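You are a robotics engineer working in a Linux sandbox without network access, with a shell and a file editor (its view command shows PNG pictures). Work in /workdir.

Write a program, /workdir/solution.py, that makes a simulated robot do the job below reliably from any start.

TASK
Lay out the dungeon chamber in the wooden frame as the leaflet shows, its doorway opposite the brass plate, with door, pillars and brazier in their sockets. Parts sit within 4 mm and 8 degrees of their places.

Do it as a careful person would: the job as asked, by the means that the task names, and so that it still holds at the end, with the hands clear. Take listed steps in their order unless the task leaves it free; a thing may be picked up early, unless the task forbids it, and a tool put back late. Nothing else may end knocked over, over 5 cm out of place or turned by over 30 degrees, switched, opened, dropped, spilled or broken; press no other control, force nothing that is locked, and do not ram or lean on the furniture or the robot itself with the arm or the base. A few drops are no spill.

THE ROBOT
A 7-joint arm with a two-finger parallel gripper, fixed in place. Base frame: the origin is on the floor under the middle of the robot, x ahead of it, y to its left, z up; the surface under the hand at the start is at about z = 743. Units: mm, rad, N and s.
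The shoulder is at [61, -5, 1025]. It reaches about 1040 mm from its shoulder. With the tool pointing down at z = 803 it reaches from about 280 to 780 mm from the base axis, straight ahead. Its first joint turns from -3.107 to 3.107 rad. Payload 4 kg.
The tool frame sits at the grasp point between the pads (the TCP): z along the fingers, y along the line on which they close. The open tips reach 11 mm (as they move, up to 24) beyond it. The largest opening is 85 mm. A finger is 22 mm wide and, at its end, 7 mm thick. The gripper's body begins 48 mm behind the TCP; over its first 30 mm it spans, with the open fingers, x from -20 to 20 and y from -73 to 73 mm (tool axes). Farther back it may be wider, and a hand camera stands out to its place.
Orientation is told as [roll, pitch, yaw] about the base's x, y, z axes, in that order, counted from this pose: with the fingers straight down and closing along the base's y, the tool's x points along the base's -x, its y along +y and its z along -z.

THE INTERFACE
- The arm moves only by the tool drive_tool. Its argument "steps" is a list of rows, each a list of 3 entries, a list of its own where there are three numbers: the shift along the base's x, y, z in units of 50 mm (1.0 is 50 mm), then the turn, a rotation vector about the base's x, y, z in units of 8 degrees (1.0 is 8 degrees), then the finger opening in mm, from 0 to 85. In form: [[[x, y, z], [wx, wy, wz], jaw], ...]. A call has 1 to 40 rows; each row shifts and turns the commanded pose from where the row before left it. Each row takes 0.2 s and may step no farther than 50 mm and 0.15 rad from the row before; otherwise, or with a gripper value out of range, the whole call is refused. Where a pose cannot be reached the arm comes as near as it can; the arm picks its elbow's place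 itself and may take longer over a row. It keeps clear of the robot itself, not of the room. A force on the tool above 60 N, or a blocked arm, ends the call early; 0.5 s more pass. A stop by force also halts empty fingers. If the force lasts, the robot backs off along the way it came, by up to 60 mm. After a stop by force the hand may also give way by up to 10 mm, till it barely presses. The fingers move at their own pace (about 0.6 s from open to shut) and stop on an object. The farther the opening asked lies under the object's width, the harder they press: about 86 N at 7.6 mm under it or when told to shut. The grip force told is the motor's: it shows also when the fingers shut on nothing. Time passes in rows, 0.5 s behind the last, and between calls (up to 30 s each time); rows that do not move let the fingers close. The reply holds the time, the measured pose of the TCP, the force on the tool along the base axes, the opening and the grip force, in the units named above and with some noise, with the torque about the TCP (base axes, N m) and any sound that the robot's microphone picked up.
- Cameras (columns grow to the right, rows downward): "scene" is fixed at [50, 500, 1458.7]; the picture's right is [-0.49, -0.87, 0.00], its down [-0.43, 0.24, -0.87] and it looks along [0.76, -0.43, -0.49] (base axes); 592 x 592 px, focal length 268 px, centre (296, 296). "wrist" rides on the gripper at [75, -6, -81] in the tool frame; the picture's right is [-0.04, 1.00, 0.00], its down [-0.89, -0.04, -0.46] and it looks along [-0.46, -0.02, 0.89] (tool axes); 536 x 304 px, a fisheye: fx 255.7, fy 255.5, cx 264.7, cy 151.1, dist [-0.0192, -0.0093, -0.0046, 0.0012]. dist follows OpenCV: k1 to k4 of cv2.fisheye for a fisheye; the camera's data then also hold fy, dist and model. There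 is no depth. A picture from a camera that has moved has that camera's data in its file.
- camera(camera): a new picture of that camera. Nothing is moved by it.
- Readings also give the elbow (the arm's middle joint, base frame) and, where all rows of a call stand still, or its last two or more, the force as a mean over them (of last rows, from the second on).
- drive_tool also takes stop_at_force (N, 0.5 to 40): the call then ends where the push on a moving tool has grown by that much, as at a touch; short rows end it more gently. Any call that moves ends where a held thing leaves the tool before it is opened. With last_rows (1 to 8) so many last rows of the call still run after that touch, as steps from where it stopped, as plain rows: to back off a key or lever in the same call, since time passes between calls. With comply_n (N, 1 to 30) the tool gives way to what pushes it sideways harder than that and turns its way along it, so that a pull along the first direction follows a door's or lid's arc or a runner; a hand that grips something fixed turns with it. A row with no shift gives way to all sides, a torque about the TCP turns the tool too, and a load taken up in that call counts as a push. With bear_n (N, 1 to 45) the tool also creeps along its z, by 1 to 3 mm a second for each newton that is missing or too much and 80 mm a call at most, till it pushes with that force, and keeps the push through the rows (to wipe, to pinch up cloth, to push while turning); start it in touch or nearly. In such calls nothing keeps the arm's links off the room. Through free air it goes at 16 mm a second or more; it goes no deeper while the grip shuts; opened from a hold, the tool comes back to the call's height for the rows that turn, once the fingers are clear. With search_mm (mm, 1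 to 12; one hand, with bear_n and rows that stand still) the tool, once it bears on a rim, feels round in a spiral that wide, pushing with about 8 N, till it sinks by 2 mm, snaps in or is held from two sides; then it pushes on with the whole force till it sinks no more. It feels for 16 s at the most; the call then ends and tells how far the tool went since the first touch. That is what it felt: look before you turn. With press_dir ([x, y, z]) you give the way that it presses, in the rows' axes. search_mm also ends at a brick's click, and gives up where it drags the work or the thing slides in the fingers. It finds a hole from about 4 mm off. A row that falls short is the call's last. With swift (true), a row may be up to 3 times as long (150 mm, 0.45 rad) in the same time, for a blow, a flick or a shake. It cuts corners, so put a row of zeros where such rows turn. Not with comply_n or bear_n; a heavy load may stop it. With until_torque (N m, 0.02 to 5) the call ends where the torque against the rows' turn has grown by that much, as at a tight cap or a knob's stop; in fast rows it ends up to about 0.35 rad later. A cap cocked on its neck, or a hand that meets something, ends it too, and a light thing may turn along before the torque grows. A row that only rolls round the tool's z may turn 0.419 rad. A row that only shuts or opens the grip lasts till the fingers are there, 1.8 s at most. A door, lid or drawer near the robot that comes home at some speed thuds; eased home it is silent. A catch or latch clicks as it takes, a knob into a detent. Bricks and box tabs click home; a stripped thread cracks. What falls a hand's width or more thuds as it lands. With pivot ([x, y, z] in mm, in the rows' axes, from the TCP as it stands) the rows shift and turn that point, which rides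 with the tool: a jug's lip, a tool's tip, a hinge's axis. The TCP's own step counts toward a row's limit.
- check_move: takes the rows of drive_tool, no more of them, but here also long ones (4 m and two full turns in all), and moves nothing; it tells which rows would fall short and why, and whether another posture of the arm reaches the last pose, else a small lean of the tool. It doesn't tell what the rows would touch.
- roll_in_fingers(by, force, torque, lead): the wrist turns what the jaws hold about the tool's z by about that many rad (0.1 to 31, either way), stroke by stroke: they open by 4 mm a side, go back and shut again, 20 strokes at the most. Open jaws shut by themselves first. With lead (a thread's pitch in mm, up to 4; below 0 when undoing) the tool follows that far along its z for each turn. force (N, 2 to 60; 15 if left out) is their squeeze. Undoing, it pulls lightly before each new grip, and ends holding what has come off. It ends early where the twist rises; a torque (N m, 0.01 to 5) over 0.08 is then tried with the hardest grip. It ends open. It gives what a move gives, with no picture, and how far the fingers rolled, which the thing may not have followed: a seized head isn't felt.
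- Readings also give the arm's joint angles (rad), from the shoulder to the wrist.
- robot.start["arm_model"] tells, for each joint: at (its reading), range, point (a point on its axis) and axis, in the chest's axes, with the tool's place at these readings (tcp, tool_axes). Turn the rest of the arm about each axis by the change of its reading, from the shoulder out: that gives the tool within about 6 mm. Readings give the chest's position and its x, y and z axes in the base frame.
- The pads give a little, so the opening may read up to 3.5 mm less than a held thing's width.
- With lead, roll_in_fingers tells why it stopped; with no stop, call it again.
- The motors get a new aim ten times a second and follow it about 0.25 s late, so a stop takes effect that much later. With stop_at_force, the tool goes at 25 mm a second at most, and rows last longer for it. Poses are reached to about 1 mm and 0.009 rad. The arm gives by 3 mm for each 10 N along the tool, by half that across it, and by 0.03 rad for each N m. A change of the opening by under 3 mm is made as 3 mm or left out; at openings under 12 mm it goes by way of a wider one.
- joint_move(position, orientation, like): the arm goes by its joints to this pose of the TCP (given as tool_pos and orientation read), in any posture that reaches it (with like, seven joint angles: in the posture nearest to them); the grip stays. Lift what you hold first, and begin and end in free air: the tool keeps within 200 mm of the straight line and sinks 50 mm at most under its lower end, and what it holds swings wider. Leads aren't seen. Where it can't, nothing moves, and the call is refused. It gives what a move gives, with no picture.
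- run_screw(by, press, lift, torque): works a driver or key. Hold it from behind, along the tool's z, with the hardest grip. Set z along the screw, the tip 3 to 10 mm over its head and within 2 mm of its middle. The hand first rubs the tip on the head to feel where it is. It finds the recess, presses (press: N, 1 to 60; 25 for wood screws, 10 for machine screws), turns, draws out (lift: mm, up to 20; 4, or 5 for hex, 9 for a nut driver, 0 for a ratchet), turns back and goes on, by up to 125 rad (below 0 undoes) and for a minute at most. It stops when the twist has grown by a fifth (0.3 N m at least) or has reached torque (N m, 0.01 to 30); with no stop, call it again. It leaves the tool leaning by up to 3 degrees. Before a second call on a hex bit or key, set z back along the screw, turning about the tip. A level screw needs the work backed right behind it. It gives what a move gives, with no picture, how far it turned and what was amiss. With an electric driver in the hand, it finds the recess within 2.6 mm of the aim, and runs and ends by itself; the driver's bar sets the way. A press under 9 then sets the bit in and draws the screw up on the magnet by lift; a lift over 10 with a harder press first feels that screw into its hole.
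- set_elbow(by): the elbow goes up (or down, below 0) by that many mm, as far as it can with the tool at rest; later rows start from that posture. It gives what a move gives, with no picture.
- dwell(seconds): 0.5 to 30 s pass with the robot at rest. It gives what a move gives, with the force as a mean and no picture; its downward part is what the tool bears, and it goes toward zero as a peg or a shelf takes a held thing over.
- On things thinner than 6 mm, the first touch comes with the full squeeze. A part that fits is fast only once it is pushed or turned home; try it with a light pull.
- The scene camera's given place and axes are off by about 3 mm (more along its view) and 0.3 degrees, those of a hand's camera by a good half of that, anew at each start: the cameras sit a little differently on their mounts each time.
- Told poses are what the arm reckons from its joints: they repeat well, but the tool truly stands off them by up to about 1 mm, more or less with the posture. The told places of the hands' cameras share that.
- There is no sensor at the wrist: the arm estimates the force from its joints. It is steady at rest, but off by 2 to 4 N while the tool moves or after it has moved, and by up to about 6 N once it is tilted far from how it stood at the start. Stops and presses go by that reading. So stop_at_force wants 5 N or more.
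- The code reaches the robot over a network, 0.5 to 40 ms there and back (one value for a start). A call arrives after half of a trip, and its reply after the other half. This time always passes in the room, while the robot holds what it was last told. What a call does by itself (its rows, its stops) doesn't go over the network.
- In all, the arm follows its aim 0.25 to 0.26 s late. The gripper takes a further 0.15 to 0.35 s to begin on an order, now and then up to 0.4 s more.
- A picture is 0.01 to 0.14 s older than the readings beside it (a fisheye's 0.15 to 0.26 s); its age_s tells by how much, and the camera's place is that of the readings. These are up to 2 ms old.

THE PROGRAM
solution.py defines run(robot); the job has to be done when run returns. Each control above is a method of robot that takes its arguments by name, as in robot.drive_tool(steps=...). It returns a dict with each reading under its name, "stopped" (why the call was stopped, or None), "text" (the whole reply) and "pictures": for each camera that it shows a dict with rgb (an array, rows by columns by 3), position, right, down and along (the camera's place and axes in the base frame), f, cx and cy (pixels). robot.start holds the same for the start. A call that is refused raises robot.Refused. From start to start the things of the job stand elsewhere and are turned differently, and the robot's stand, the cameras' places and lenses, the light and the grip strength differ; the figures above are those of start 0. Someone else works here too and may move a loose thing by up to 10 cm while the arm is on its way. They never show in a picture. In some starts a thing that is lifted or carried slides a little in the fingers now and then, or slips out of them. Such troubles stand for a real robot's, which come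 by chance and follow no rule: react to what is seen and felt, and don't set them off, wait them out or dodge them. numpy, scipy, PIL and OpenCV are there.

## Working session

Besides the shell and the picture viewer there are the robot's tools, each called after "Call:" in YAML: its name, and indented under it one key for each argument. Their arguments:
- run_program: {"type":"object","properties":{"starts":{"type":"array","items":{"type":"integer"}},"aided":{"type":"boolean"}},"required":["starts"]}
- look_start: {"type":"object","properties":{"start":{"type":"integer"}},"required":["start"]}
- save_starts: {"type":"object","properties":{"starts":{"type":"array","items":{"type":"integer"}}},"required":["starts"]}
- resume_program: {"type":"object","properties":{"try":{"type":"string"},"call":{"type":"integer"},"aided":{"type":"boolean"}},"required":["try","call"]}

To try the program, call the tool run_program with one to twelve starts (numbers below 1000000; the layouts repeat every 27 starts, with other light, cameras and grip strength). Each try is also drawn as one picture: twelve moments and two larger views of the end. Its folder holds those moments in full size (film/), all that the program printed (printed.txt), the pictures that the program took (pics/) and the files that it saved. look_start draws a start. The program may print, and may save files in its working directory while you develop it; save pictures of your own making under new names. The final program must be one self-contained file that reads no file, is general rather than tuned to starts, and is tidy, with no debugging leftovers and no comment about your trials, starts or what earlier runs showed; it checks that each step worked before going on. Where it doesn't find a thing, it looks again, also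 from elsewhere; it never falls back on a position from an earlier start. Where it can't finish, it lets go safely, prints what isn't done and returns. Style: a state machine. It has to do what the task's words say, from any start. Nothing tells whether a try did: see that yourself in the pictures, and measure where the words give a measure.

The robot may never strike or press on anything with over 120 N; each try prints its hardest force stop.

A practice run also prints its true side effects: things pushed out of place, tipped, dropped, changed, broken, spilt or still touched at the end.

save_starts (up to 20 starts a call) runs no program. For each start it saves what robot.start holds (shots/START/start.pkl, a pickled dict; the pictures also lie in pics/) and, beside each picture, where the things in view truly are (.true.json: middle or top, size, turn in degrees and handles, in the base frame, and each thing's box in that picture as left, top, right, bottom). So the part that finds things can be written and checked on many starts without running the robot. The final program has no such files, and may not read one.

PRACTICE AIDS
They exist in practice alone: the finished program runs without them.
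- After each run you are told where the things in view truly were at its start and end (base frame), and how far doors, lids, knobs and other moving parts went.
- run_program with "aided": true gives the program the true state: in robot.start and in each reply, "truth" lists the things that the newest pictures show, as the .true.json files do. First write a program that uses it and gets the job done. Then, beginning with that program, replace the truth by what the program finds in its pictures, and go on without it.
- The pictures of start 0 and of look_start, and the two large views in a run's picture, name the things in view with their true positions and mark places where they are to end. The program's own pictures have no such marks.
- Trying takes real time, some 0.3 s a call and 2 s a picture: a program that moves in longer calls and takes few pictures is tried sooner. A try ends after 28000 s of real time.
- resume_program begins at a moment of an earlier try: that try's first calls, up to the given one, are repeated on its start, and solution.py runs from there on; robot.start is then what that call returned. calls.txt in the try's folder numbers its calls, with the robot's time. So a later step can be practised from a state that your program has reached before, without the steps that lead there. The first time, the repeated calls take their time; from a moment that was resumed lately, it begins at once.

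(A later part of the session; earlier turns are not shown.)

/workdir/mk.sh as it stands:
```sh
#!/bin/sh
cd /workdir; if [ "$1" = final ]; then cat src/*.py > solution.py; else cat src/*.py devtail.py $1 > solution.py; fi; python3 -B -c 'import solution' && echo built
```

```bash
cd /workdir && cat src/e_arm.py src/f_grasps.py
```

```text
# ---------------------------------------------------------------- the arm

TOOL_DOWN = np.diag([-1.0, 1.0, -1.0])
CAMERA_OUTWARD = np.diag([1.0, -1.0, -1.0])
LOWEST_JOINTS = np.array([-2.0, 0.1, -1.0, 0.2, -1.6, 0.25, -2.9])
HIGHEST_JOINTS = np.array([2.0, 2.1, 1.0, 2.45, 1.6, 2.0, 2.9])
GIVE = 0.4  # mm for each newton


def hand_axes(heading, lean=0.0):
    """Tool axes with the camera on the side of the heading; with a lean above 0 the fingers point that way too."""
    return turn_z(heading) @ turn_y(-lean) @ CAMERA_OUTWARD


def heading_and_tilt(axes):
    """Splits tool axes into a turn about the vertical and a tilt that follows it."""
    R = axes @ CAMERA_OUTWARD
    heading = np.arctan2(R[1, 0] - R[0, 1], R[0, 0] + R[1, 1])
    return heading, turn_vector(R @ turn_z(-heading))


class Arm:
    """Moves the tool and keeps the last readings."""

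    def __init__(self, robot):
        self.robot = robot
        start = robot.start
        model = start["arm_model"]
        chest = Pose(np.array(start["chest axes"]).T, start["chest position"])
        joints = chest(model["point"])
        self.shoulder = np.r_[joints[0, :2], joints[1, 2]]
        self.upper_arm, self.forearm = norm(joints[3] - joints[1]), norm(joints[5] - joints[3])
        self.span = self.upper_arm + self.forearm - 12
        self.hand_length = norm(chest(model["tcp"]) - joints[5])
        self.jaw = min(85.0, start["width"])
        self._note(start)
        self.aim = self.pose

    def _note(self, reply):
        self.pose = Pose(Rotation.from_euler("xyz", reply["orientation"]).as_matrix() @ TOOL_DOWN, reply["tool_pos"])
        self.joints = np.array(reply["joint angles"])
        self.width = reply["width"]
        self.force = np.array(reply["force"])
        self.stopped = bool(reply.get("stopped"))

    def wrist(self, pose):
        return pose.p - pose.R[:, 2] * self.hand_length - self.shoulder

    def bearing(self, pose):
        x, y, _ = self.wrist(pose)
        return np.arctan2(y, x)

    def posture(self, pose):
        """The joint angles for a pose within the arm's span, with the elbow up."""
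        wrist, a, b = self.wrist(pose), self.upper_arm, self.forearm
        elbow = np.arccos(np.clip((wrist @ wrist - a * a - b * b) / (2 * a * b), -1, 1))
        shoulder = np.arctan2(norm(wrist[:2]), wrist[2]) - np.arctan2(b * np.sin(elbow), a + b * np.cos(elbow))
        R = (turn_z(self.bearing(pose)) @ turn_y(shoulder + elbow)).T @ pose.R
        return np.array([self.bearing(pose), shoulder, 0, elbow, -np.arctan2(R[1, 2], R[0, 2]),
                         np.arccos(np.clip(R[2, 2], -1, 1)), np.arctan2(R[2, 1], R[2, 0])])

    def reaches(self, pose):
        if norm(self.wrist(pose)) > self.span:
            return False
        joints = self.posture(pose)
        return bool(np.all((LOWEST_JOINTS < joints) & (joints < HIGHEST_JOINTS)))

    def is_twisted(self):
        return np.abs(self.joints - self.posture(self.pose))[:6].max() > 1.0

    def untwist(self):
        """Takes the elbow-up posture at the present pose, if the joints can go there."""
        orientation = Rotation.from_matrix(self.pose.R @ TOOL_DOWN).as_euler("xyz")
        with contextlib.suppress(self.robot.Refused):
            self._note(self.robot.joint_move(position=self.pose.p.tolist(), orientation=orientation.tolist(),
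                                             like=self.posture(self.pose).tolist()))
            self.aim = self.pose

    def eased(self, pose):
        """The pose, with the hand leaning outward as far as the arm's length requires."""
        for _ in range(10):
            wrist = self.wrist(pose)
            if norm(wrist) <= self.span:
                break
            lean = (norm(wrist) - self.span + 1) / self.hand_length
            pose = pose.turned(lean * unit(np.cross(wrist, UP)), pose.p)
        return pose

    def _wound_heading(self, pose, joints):
        """The pose's heading, counted on through as much of a turn as the joints have made."""
        roughly = self.bearing(pose) + joints[6] + joints[4] * np.cos(joints[5])
        return roughly + wrap(heading_and_tilt(pose.R)[0] - roughly)

    def line(self, goal):
        """Poses on the straight way to the goal, turning the way that the last joint allows."""
        tilt, goal_tilt = heading_and_tilt(self.pose.R)[1], heading_and_tilt(goal.R)[1]
        heading = self._wound_heading(self.pose, self.joints)
        swing = self._wound_heading(goal, self.posture(goal)) - heading
        if abs(wrap(swing)) < 0.2 and norm(goal.p[:2] - self.pose.p[:2]) < 60:
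            swing = wrap(swing)
        count = int(max(norm(goal.p - self.pose.p) / 40, (abs(swing) + norm(goal_tilt - tilt)) / 0.13)) + 1
        return [Pose(turn(tilt + (goal_tilt - tilt) * t) @ hand_axes(heading + swing * t),
                     self.pose.p + (goal.p - self.pose.p) * t) for t in np.arange(1, count + 1) / count]

    def follow(self, poses, pace=45.0, **options):
        """Drives through the poses, making up for what the last move missed; tells whether the last one was reached."""
        poses = [self.eased(pose) for pose in poses]
        rows = []
        for a, b in zip([self.aim] + poses, poses + poses[-1:]):
            shift, swing = b.p - a.p, turn_vector(b.R @ a.R.T)
            count = int(max(norm(shift) / pace, norm(swing) / 0.145)) + 1
            rows += count * [[(shift / count / 50).tolist(), (np.degrees(swing) / count / 8).tolist(), self.jaw]]
        for first in range(0, len(rows), 40):
            reply = self.robot.drive_tool(steps=rows[first:first + 40], **options)
            self._note(reply)
            if self.stopped or "out of reach" in reply["text"]:
                self.aim = self.pose
                return False
        self.aim = poses[-1]
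        if norm(self.pose.p - self.aim.p) > 2 and unit(self.pose.p - self.aim.p) @ self.force > 7:
            self.stopped = True
            return False
        too_small_to_mend = norm(turn_vector(self.aim.R @ self.pose.R.T)) < 0.007
        self.aim = Pose(self.aim.R if too_small_to_mend else self.pose.R, self.pose.p)
        return True

    def move(self, goal, **options):
        return self.follow(self.line(goal), **options)

    def bear(self, force):
        """Pushes straight down with that force, and goes on doing so."""
        self._note(self.robot.drive_tool(steps=self._still(5), bear_n=force, press_dir=[0, 0, -1]))
        self.aim = self.pose.shifted(-GIVE * force * UP)

    def back_off(self):
        self.move(self.pose.shifted(-40 * self.pose.R[:, 2]), pace=12)

    def set_jaw(self, opening):
        self.jaw = float(np.clip(opening, 0, 85))
        self._note(self.robot.drive_tool(steps=self._still(3)))

    def _still(self, count):
        return count * [[[0, 0, 0], [0, 0, 0], self.jaw]]


# ---------------------------------------------------------------- taking hold

# A place where a part can be pinched: its middle, the line on which the fingers close, the width there, how far the
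# tips should go past it, and a cost. What costs ROUGH or more only serves to fetch a part nearer or to stand it up.
Grip = namedtuple("Grip", "point closing width depth cost")
# One way to use a grip; the hold is the hand's pose in the part's axes.
Grasp = namedtuple("Grasp", "hold width opening cost")
ROUGH = 10
X, Y, Z = np.eye(3)
ALL_ROUND = [turn_z(k * np.pi / 4) @ X for k in range(4)]


def banner_grips(m):
    return [Grip((-19 * m, 5, 34), X, 9.8, 20, 0), Grip((5 * m, 43.4, 34), Y, 10.6, 20, 2),
            Grip((-19 * m, -35, 34), X, 9.8, 20, ROUGH), Grip((0, -38, 4.5), X, 2 * SHORT, 12, ROUGH + 4),
            Grip((0, 38, 4.5), X, 2 * SHORT, 12, ROUGH + 4)]


def slab_grips(*places):
    return [Grip((x, 0, 4.5), Y, 2 * SHORT, 12, ROUGH + 4) for x in places]


GRIPS = {
    "red": banner_grips(1),
    "blue": banner_grips(-1),
    "doorway": [Grip((34, 19, 34), Y, 9.8, 20, 0), Grip((36.6, 19, 34), X, 24.4, 18, ROUGH),
                Grip((-34, 19, 34), Y, 9.8, 20, 0), Grip((-36.6, 19, 34), X, 24.4, 18, ROUGH),
                Grip((0, -14, 4.5), Z, PAVING, 12, ROUGH), *slab_grips(0)],
    "dais": [Grip((0, 0, 22), Y, 29.8, 8, 0), Grip((0, 0, 22), X, 43.8, 8, 1), *slab_grips(38, -38),
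             *[Grip((40 * m, 14 * n, 4.5), Z, PAVING, 12, ROUGH) for m in (1, -1) for n in (1, -1)]],
    "well": [Grip((-44, 0, 34), X, 9.8, 20, 0), Grip((6, 0, 22), Y, 34, 10.5, 2), *slab_grips(38, -38)],
    "stair": [Grip((20, 0, 28), Y, 32, 15, 0), Grip((33, 0, 35), X, 31.6, 3, ROUGH), *slab_grips(38, -38),
              *[Grip((-34, 14 * n, 4.5), Z, PAVING, 12, ROUGH) for n in (1, -1)]],
    "door": [Grip((0, 0, 44), Y, 9.7, 20, 0), Grip((0, 0, 28), X, 44, 16, ROUGH),
             Grip((0, 0, 29), Z, 58.2, 8, ROUGH + 8)],
    "pillar": [*[Grip((0, 0, z), line, 17.7, 19, cost) for line in (X, Y) for z, cost in ((51.8, 0), (5, ROUGH + 4))],
               *[Grip((0, 0, 29), line, 14.7, 10, ROUGH + 4) for line in ALL_ROUND],
               Grip((0, 0, 28), Z, 56, 8, ROUGH + 8)],
    "brazier": [*[Grip((0, 0, 27), line, 22.9, 17, k % 2) for k, line in enumerate(ALL_ROUND)],
                *[Grip((0, 0, 6), line, 18, 8, ROUGH + 4) for line in (X, Y)],
                Grip((0, 0, 22.5), Z, 45, 8, ROUGH + 20)]}


def hand(pose, opening):
    return [Thing("fingers", fingers(round(opening)), pose, 1.0), Thing("hand", HAND_BACK, pose, 1.0)]


def clearance(things, others):
    """About how near (mm) any of the things comes to any of the others."""
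    gaps = [first.distance(second.to_room(second.shape.points)).min()
            for a, b in itertools.product(things, others) if norm(a.middle - b.middle) < a.radius + b.radius + 20
            for first, second in ((a, b), (b, a))]
    return min(gaps, default=20.0)


def lowest(things):
    return min(thing.to_room(thing.shape.corners)[:, 2].min() for thing in things)


def highest(thing):
    return thing.to_room(thing.shape.corners)[:, 2].max()


def lowered(thing, level):
    """The thing, moved straight down or up till its lowest point is at that level."""
    return thing.at(thing.pose.shifted((level - lowest([thing])) * UP))


def grasps(part):
    """Ways to take a part as it lies, the best first."""
    found, down = [], -part.pose.R[2]
    for grip, side in itertools.product(GRIPS[part.kind], (1, -1)):
        closing, width = side * grip.closing, grip.width * part.scale
        if abs(closing @ down) > 0.8:
            continue
        across = unit(np.cross(closing, down))
        upright = np.stack([across, closing, np.cross(across, closing)], 1)
        depths = np.linspace(2, grip.depth * part.scale, 5)
        for lean in np.arange(-7, 8) * 0.13:
            R = upright @ turn_y(lean)
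            camera_dip = max(0, R[:, 0] @ down - 0.45)
            tilt_cost = 22 * abs(lean) + 10 * (closing @ down) ** 2 + 80 * camera_dip
            for depth, aside, room in itertools.product(depths, (0, 5, -5, 8, -8), (14, 7)):
                hold = Pose(R, part.scale * np.array(grip.point) + R @ [aside, 0, depth - tip_reach(width)])
                cost = grip.cost + tilt_cost + 8 * (1 - depth / depths[-1]) + abs(aside) + 14 - room
                found.append(Grasp(hold, width, width + room, round(cost, 2)))
    return sorted(found, key=lambda grasp: grasp.cost)


class Planner:
    """Chooses grasps that the arm reaches and that leave the hand clear of everything else."""

    def __init__(self, arm, table, obstacles, seats, spots, failed_holds):
        self.arm, self.table, self.obstacles, self.seats, self.spots = arm, table, obstacles, seats, spots
        self.failed_holds = failed_holds
        self.reaches, self.has_room = map(functools.lru_cache(maxsize=None), (self._reaches, self._has_room))

    def _reaches(self, part, grasp):
        pose = part.pose @ grasp.hold
        return self.arm.reaches(pose.shifted(50 * UP)) and self.arm.reaches(pose)

    def _has_room(self, part, grasp):
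        tips, back = hand(part.pose @ grasp.hold, grasp.opening)
        return (lowest([tips]) > self.table + 2 and lowest([back]) > self.table + 12
                and clearance([tips, back], [part]) > 1.5
                and clearance([tips], self.obstacles) > 1.5 and clearance([back], self.obstacles) > 12)

    def _untried(self, part, grasp):
        pose = part.pose @ grasp.hold
        return all(norm(pose.p - old.p) > 7 or norm(turn_vector(pose.R @ old.R.T)) > 0.2 for old in self.failed_holds)

    def suits(self, grasp, part, there, most_lean):
        return (there.pose.R[2] @ grasp.hold.R[:, 2] < -np.cos(most_lean)
                and self.reaches(part, grasp) and self._reaches(there, grasp) and self._untried(part, grasp)
                and self.has_room(part, grasp) and self._has_room(there, grasp))

    def direct(self, part):
        """A grasp with which the part can go straight into one of the seats, and that seat's number; or None."""
        def twist(option):
            return sum(self.arm.posture(pose @ option[0].hold)[6] ** 2 for pose in (part.pose, self.seats[option[1]]))
        for _, equals in itertools.groupby(grasps(part), key=lambda grasp: grasp.cost):
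            options = [(grasp, seat) for grasp in equals if grasp.cost < ROUGH for seat in range(len(self.seats))]
            for grasp, seat in sorted(options, key=twist):
                if self.suits(grasp, part, part.at(self.seats[seat]), 0.45):
                    return grasp, seat
        return None

    def stopover(self, part, least_gain=-0.8):
        """A grasp and a pose on the table, nearer or more upright, from which the part can go on; or None."""
        ways = grasps(part)
        for there in self._put_down(part, max(part.pose.tilt - least_gain, 0)):
            grasp = next((grasp for grasp in ways if self.suits(grasp, part, there, 0.95)), None)
            if grasp and (self.stopover(there, 0.3) if there.pose.tilt else not self.seats or self.direct(there)):
                return grasp, there.pose
        return None

    def parking(self, part, grasp):
        """A pose on the table in which a part that is held with this grasp can be left; or None."""
        places = self._put_down(part, part.pose.tilt + 0.1)
        return next((there.pose for there in places if self.suits(grasp, there, there, 0.95)), None)

    def _put_down(self, part, most_tilt):
        """The part, in each way in which it can be put on a free spot."""
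        rests = [max(look_alikes(part.kind, rest), key=lambda pose: pose.R[2] @ part.pose.R[2])
                 for rest in resting_poses(part.kind) if rest.tilt <= most_tilt]
        for rest, spot, eighths in itertools.product(rests, self.spots, (0, 1, -1, 2, -2, 3, -3, 4)):
            yield part.at(Pose(turn_z(part.pose.yaw + eighths * np.pi / 4), spot) @ Pose(rest.R, rest.p * part.scale))
```

```bash
cd /workdir && cat src/g_scene.py
```

```text
# ---------------------------------------------------------------- the leaflet's steps

# seat: the part's place in its host's axes. Tiles go close to the rim, which leaves room for the next ones.
# way_in: how far beside its seat the part is lowered.
Step = namedtuple("Step", "kind host seat way_in")
STEPS = {
    "red banner tile": Step("red", "frame", (-75.8, 25.8, 0), (2.5, -2.5, 0)),
    "blue banner tile": Step("blue", "frame", (75.8, 25.8, 0), (-2.5, -2.5, 0)),
    "doorway tile": Step("doorway", "frame", (0, 50.8, 0), (0, -2.5, 0)),
    "dais tile": Step("dais", "frame", (0, 1.1, 0), (0, -2.5, 0)),
    "well tile": Step("well", "frame", (-50.8, -49.9, 0), (2.5, 0, 0)),
    "stair tile": Step("stair", "frame", (49.9, -49.9, 0), (0, 0, 0)),
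    "door": Step("door", "doorway tile", (0, 14, SOCKET_FLOOR), (0, 0, 0)),
    "left pillar": Step("pillar", "red banner tile", (12.5, -12.5, SOCKET_FLOOR), (0, 0, 0)),
    "right pillar": Step("pillar", "blue banner tile", (-12.5, -12.5, SOCKET_FLOOR), (0, 0, 0)),
    "brazier": Step("brazier", "dais tile", (0, 0, DAIS_SOCKET_FLOOR), (0, 0, 0))}


# ---------------------------------------------------------------- what is known of the table

TABLE_GUESS = 743.0
TABLE_AREA = np.array([330, -520]), np.array([900, 640])

# Levels of agreement.
GLIMPSED, SEEN, WELL_SEEN = 0.32, 0.45, 0.6

# How freely a thing may shift and turn in a fit.
SLIDES = [10, 10, 0.5, 0.003, 0.003, 0.3]
SITS = [1.5, 1.5, 0.2, 0.002, 0.002, 0.02]
ROCKS = [6, 6, 2, 0.15, 0.15, 0.02]
TUMBLES = [6, 6, 2, 0.15, 0.15, 0.2]
IN_FINGERS = [2, 0.3, 0.6, 0.01, 0.08, 0.008]
ROLLS_IN_FINGERS = [2, 0.3, 0.6, 0.01, 0.08, 0.06]
HANGS_IN_FINGERS = [4, 0.3, 4, 0.01, 0.08, 0.008]


def corner_shift(thing, pose):
    return norm(thing.at(pose).to_room(thing.shape.corners) - thing.to_room(thing.shape.corners)).max()


def likest(thing, pose):
    """Of the poses that look the same as the given one, that nearest to the thing's own."""
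    return min(look_alikes(thing.kind, pose), key=lambda alike: corner_shift(thing, alike))


def apart(thing, pose):
    """How far (mm) the thing's corners would have to move for it to look as in that pose."""
    return corner_shift(thing, likest(thing, pose))


def swings(part, tool):
    """How a part that is held off its middle may hang once it has swung down about the pads."""
    pads, axis = tool([0, 0, 14]), tool.R[:, 1]
    lever = part.middle - pads
    plumb = np.arctan2(np.cross(lever, -UP) @ axis, -lever[2])
    angles = np.arange(0.3, abs(plumb) + 0.2, 0.1) if abs(np.cross(lever, UP) @ axis) > 15 else []
    return [part.at(part.pose.turned(np.sign(plumb) * rad * axis, pads).shifted(-mm * UP))
            for rad in angles for mm in (0, 5, 10, 15)]


def refit_in_hand(part, view, tool):
    """The agreement and the fit of a held part, after trying each way in which it may have slid in the fingers."""
    hanging_score, hanging = best_fit(swings(part, tool), [view], [], HANGS_IN_FINGERS, tool)
    freedom = IN_FINGERS
    slides = [(lambda pose, mm: pose.shifted(-mm * UP), (3, 6, 9, 12, 16)),
              (lambda pose, rad: pose.turned(rad * tool.R[:, 1], tool.p), (0.1, -0.1, 0.2, -0.2))]
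    if part.kind not in ("brazier", "pillar"):
        slides.append((lambda pose, mm: pose.shifted(mm * tool.R[:, 0]), (4, -4)))
    if part.kind in ("brazier", "well"):
        freedom = ROLLS_IN_FINGERS
        slides.append((lambda pose, rad: pose.turned(rad * pose.R[:, 2], tool.p), (0.12, -0.12, 0.3, -0.3, 0.6, -0.6)))
    for _ in range(2):
        before = part
        for slide, amounts in slides:
            guesses = [part.at(slide(part.pose, amount)) for amount in (0,) + amounts]
            score, part = best_fit(guesses, [view], [], freedom, tool)
        if apart(before, part.pose) < 2:
            break
    return (hanging_score, hanging) if score < WELL_SEEN and hanging_score > max(SEEN, score + 0.1) else (score, part)


class Scene:
    """The things as they were last seen, by name. What is lost or in the hand has no entry."""

    def __init__(self, arm):
        self.arm = arm
        self.camera = arm.pose.inverse() @ View(arm.robot.start["pictures"]["wrist"]).told
        self.mount, self.cast = Pose(), None
        self.table, self.scale = TABLE_GUESS, 1.0
        self.things, self.seated = {}, []
        self.held = None

    def model(self, name):
        kind = STEPS[name].kind
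        return Thing(kind, SHAPES[kind], Pose(), self.scale)

    def others(self, *names):
        return [thing for name, thing in self.things.items() if name not in names]

    def load(self, pose):
        """What the hand holds, as it would stand with the hand at this pose."""
        return [self.held.at(pose @ self.held.pose)] if self.held else []

    def look(self):
        """Takes a picture, and sees in it how a held part sits in the fingers (not the door, which shows edge-on)."""
        pose = self.arm.pose
        picture = self.arm.robot.camera(camera="wrist")["pictures"]["wrist"]
        view = View(picture, self.mount, hand(pose, self.arm.width)[:1])
        if self.cast is not None:
            view.cast = self.cast
        if self.held and self.held.kind != "door":
            score, part = refit_in_hand(self.load(pose)[0], view, pose)
            if score >= GLIMPSED:
                self.held = part.at(pose.inverse() @ part.pose)
        view.block(self.load(pose))
        return view

    def viewpoint(self, point, heading, distance):
        """The hand's pose from which the camera sees the point clear of the fingers."""
        R = hand_axes(heading)
        return Pose(R, point - R @ self.camera([0, -0.12 * distance, distance]))

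    def adopt_frame(self, frame, mount, close_views, other_views):
        """Takes the table's height, the kit's size, the camera's seat and its white balance from the frame."""
        self.things["frame"], self.mount, self.scale = frame, mount, frame.scale
        self.table = frame.pose.p[2] - FRAME_BOARD * frame.scale
        mat = frame.to_room(lattice((-60, -40), (60, 40), 20, 0))
        colours = [view.colours(view.project(mat))[in_sight(view, mat, [])] for view in close_views]
        grey = np.log(np.median(np.vstack(colours), 0) + 8)
        self.cast = grey - grey.mean()
        for view in close_views + other_views:
            view.seat(mount)
            view.cast = self.cast

    def seats(self, name):
        """The poses in which the part counts as in place."""
        step = STEPS[name]
        host = self.things[step.host]
        return look_alikes(step.kind, Pose(turn_z(host.pose.yaw), host.to_room(step.seat)))

    def accept(self, name):
        """Counts the part as seated if it was last seen in its place; tells whether it was."""
        part, seat = self.things[name], self.seats(name)[0]
        level = part.at(Pose(turn_z(part.pose.yaw), seat.p))
        level.pose.p[:2] += (part.middle - level.middle)[:2]
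        if part.pose.tilt * part.radius > 3.5 or abs(part.pose.p[2] - seat.p[2]) > 2.6 or apart(level, seat) > 2.8:
            return False
        self.things[name] = level
        self.seated.append(name)
        return True

    def put(self, name, thing):
        """Notes a thing's new place, and that of whatever sits in it."""
        for guest in self.seated:
            if STEPS[guest].host == name:
                motion = thing.pose @ self.things[name].pose.inverse()
                self.put(guest, self.things[guest].at(motion @ self.things[guest].pose))
        self.things[name] = thing

    def track(self, name, views, freedom):
        """Refits a thing near where it was; tells whether the pictures show it there."""
        score, thing = best_fit([self.things[name]], views, self.others(name), freedom)
        if score >= GLIMPSED:
            self.put(name, thing)
        return score >= GLIMPSED

    def track_frame(self, views, reach, enough):
        """Refits the frame together with all that sits in it, if need be searching so far round it."""
        frame, loose = self.things["frame"], self.others("frame", *self.seated)
        members = [self.things[name] for name in ["frame"] + self.seated]
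        shape = Assembly([(m.shape, Pose(frame.pose.R.T @ m.pose.R, frame.to_own(m.pose.p))) for m in members])
        level = Pose(turn_z(frame.pose.yaw), np.r_[frame.pose.p[:2], self.table + FRAME_BOARD * self.scale])
        expected = Thing("chamber", shape, level, self.scale)
        score, chamber = best_fit([expected], views, loose, SLIDES)
        if score < WELL_SEEN:
            middles = lattice(*square(expected.middle, reach), 30, expected.middle[2])
            turns = yaws(level.yaw - 0.8, level.yaw + 0.8, 40)
            guesses = likeliest(Search(views, loose, 1.5).candidates(expected, middles, turns, 3), 4)
            score, chamber = best_fit([chamber] + guesses, views, loose, SLIDES)
        if score >= enough:
            self.put("frame", frame.at(chamber.pose))
        return score >= enough

    def track_neighbours(self, name, views, point):
        """Looks for the other loose parts round a point: they may have been pushed or knocked over."""
        for other in [other for other in STEPS if other in self.things and other not in self.seated + [name]]:
            middle = self.things[other].middle
            if norm(middle - point) < 160 and views_of(middle, views, 1) and not self.track(other, views, SLIDES):
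                self.find(other, views, square(middle, 125), SEEN, fallen=True)

    def find(self, name, views, area, enough, fallen=False):
        """Searches an area for a loose part, first where it was last seen; tells whether it was found."""
        last = [self.things.pop(name)] if name in self.things else []
        others, freedom = self.others(), TUMBLES if fallen else SLIDES
        their_edges = {view: [EdgeMatch(view, thing, self.others(key), 3) for key, thing in self.things.items()]
                       for view in views if fallen}
        best = best_fit(last, views, others, freedom, None, their_edges)
        to_beat = best[0] + 0.02
        for guesses in self._guesses(self.model(name), views, area, fallen):
            for guess in guesses:
                score, part = best_fit([guess], views, others, freedom, None, their_edges)
                if score > to_beat and self._rests(part, 3):
                    best, to_beat = (score, part), score
            if best[0] >= WELL_SEEN:
                break
        if best[0] >= enough:
            self.things[name] = best[1].at(likest(last[0], best[1].pose)) if last else best[1]
        return best[0] >= enough

    def tell_tiles_apart(self, views):
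        """The slabs are all alike, so one tile can pass for another: shares out their places as suits them best."""
        names = [name for name, step in STEPS.items() if step.host == "frame" and name not in self.seated]
        places = [self.things.pop(name) for name in names if name in self.things]
        scores, fits = np.zeros((len(names), len(places))), {}
        for (i, name), (j, place) in itertools.product(enumerate(names), enumerate(places)):
            guesses = [self.model(name).at(place.pose @ Pose(R)) for R in yaws(0, 2 * np.pi, 4)]
            scores[i, j], fits[i, j] = best_fit(guesses, views, self.others() + places[:j] + places[j + 1:], SLIDES)
        for i, j in zip(*linear_sum_assignment(scores, maximize=True)):
            self.things[names[i]] = fits[i, j]

    def _rests(self, part, doubt):
        """Whether the part rests on something without being sunk in it."""
        return abs(min(lowest([part]) - self.table, clearance([part], self.others()))) < doubt

    def _guesses(self, part, views, area, fallen):
        """Batches of likely poses: on the table, lying in the frame, and propped up on something."""
        def scan(search, rests, floors, area):
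            for rest in rests:
                middle = part.at(Pose(rest.R, rest.p * part.scale)).middle[2]
                symmetry = 1 if rest.tilt else SYMMETRY[part.kind]
                turns = yaws(0, 2 * np.pi / symmetry, 48 // symmetry, rest.R)
                middles = [m for z in floors for m in sorted(lattice(*area, 25, z + middle), key=search.busy)[-130:]]
                guesses = likeliest(search.candidates(part, middles, turns, 2.5), 30)
                for guess in itertools.islice((guess for guess in guesses if self._rests(guess, 6)), 6):
                    yield guess
                    if part.kind == "pillar" and rest.tilt > 1:  # its two ends look much alike
                        yield guess.at(guess.pose.turned(np.pi * guess.pose.R[:, 0], guess.middle))
                    elif rest.tilt > 2:  # and so do those of a tile's underside
                        yield guess.at(guess.pose @ Pose(turn_z(np.pi)))

        rests = resting_poses(part.kind)
        yield scan(Search(views, self.others()), rests if fallen else rests[:1], [self.table], area)
        if fallen:
            search = Search(views, self.others("frame", *self.seated), 1.5)
            frame = self.things["frame"]
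            corners = frame.to_room(frame.shape.corners)[:, :2]
            area = np.maximum(area[0], corners.min(0) - 20), np.minimum(area[1], corners.max(0) + 20)
            yield scan(search, rests, frame.pose.p[2] + np.array([0, PAVING, 25]), area)
            tips = [turn(0.3 * turn_z(k * np.pi / 2) @ X) for k in range(4)]
            propped = [Pose(tip @ rest.R, rest.p) for rest in rests[:2] for tip in tips]
            yield scan(search, propped, frame.pose.p[2] + np.array([4, 16, 28]), area)
```

```bash
cd /workdir && ./mk.sh final && awk 'length>120' solution.py; grep -n "truth\|open(\|pickle\|print(" solution.py; python3 - <<'E'
import ast,re
src=open('/workdir/solution.py').read()
t=ast.parse(src)
names=set()
for n in ast.walk(t):
    if isinstance(n,(ast.FunctionDef,ast.ClassDef)): names.add(n.name)
    if isinstance(n,ast.Name) and isinstance(n.ctx,ast.Store): names.add(n.id)
    if isinstance(n,ast.Attribute) and isinstance(n.ctx,ast.Store): names.add(n.attr)
    if isinstance(n,ast.alias): names.add(n.asname or n.name)
print([n for n in names if len(re.findall(r'\b'+re.escape(n)+r'\b',src))<2])
E
md5sum solution.py
```

```text
built
1388:                print("A move was refused:", refusal)
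1752:        print("The chamber is laid out.")
1756:        print("Not done:", ", ".join(missing) or "the last check of the chamber")
['__matmul__']
46d1e0c5a73876c7b8d0de7fa80f9621  solution.py
```

Call:
run_program:
  starts: [60,61]

```text
start 60: the program ran to its end; ended at 435 s after 244 calls; force stops 0; side effects: none; picture: runs/037_start60/film.png
truly, at the start (base frame, mm): terrain frame middle [630.0, 102.0, 751.0], turned -66.0 degrees; red banner tile middle [751.0, -163.0, 765.0], turned 7.0 degrees; blue banner tile middle [746.0, 314.0, 765.0], turned 106.0 degrees; doorway tile middle [440.0, -145.0, 765.0], turned -7.0 degrees; dais tile middle [619.0, 433.0, 755.0], turned 6.0 degrees; well tile middle [611.0, -109.0, 765.0], turned 11.0 degrees; stair tile middle [547.0, 310.0, 765.0], turned -78.0 degrees; arched door middle [770.0, 419.0, 772.0], turned -63.0 degrees; stone pillar middle [572.0, -307.0, 771.0], turned -83.0 degrees; stone pillar middle [628.0, 321.0, 771.0], turned -84.0 degrees; brazier middle [675.0, -256.0, 765.0], turned -119.0 degrees
truly, at the end (base frame, mm): terrain frame middle [630.0, 102.0, 751.0], turned -66.0 degrees; red banner tile middle [623.0, 186.0, 777.0], turned -66.0 degrees; blue banner tile middle [687.0, 39.0, 777.0], turned -66.0 degrees; doorway tile middle [679.0, 123.0, 777.0], turned -66.0 degrees; dais tile middle [630.0, 103.0, 767.0], turned -66.0 degrees; well tile middle [560.0, 130.0, 777.0], turned -66.0 degrees; stair tile middle [603.0, 33.0, 777.0], turned -66.0 degrees; arched door middle [693.0, 129.0, 789.0], turned -67.0 degrees; stone pillar middle [616.0, 169.0, 787.0], turned -157.0 degrees; stone pillar middle [669.0, 46.0, 787.0], turned -157.0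 degrees; brazier middle [630.0, 103.0, 800.0], turned -67.0 degrees; leaflet middle [952.0, 28.0, 865.0], turned -97.0 degrees
The chamber is laid out.

start 61: the program ran to its end; ended at 500 s after 263 calls; force stops 0; side effects: none; picture: runs/037_start61/film.png
truly, at the start (base frame, mm): terrain frame middle [676.0, 133.0, 753.0], turned -84.0 degrees; red banner tile middle [521.0, -197.0, 767.0], turned 104.0 degrees; blue banner tile middle [746.0, 337.0, 767.0], turned 130.0 degrees; doorway tile middle [765.0, -119.0, 767.0], turned -85.0 degrees; dais tile middle [521.0, 450.0, 756.0], turned -38.0 degrees; well tile middle [553.0, -67.0, 767.0], turned 12.0 degrees; stair tile middle [454.0, 295.0, 767.0], turned -76.0 degrees; arched door middle [650.0, -264.0, 773.0], turned 108.0 degrees; stone pillar middle [557.0, 352.0, 772.0], turned -112.0 degrees; stone pillar middle [738.0, 454.0, 772.0], turned -53.0 degrees; brazier middle [679.0, -79.0, 767.0], turned -69.0 degrees
truly, at the end (base frame, mm): terrain frame middle [676.0, 133.0, 753.0], turned -84.0 degrees; red banner tile middle [695.0, 215.0, 779.0], turned -84.0 degrees; blue banner tile middle [712.0, 57.0, 779.0], turned -84.0 degrees; doorway tile middle [729.0, 139.0, 779.0], turned -84.0 degrees; dais tile middle [677.0, 134.0, 769.0], turned 96.0 degrees; well tile middle [618.0, 181.0, 779.0], turned -84.0 degrees; stair tile middle [629.0, 76.0, 779.0], turned -84.0 degrees; arched door middle [744.0, 141.0, 790.0], turned -84.0 degrees; stone pillar middle [698.0, 68.0, 789.0], turned -84.0 degrees; stone pillar middle [684.0, 200.0, 789.0], turned 6.0 degrees; brazier middle [678.0, 134.0, 801.0], turned -84.0 degrees; leaflet middle [984.0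, 113.0, 869.0], turned -79.0 degrees
The chamber is laid out.
```

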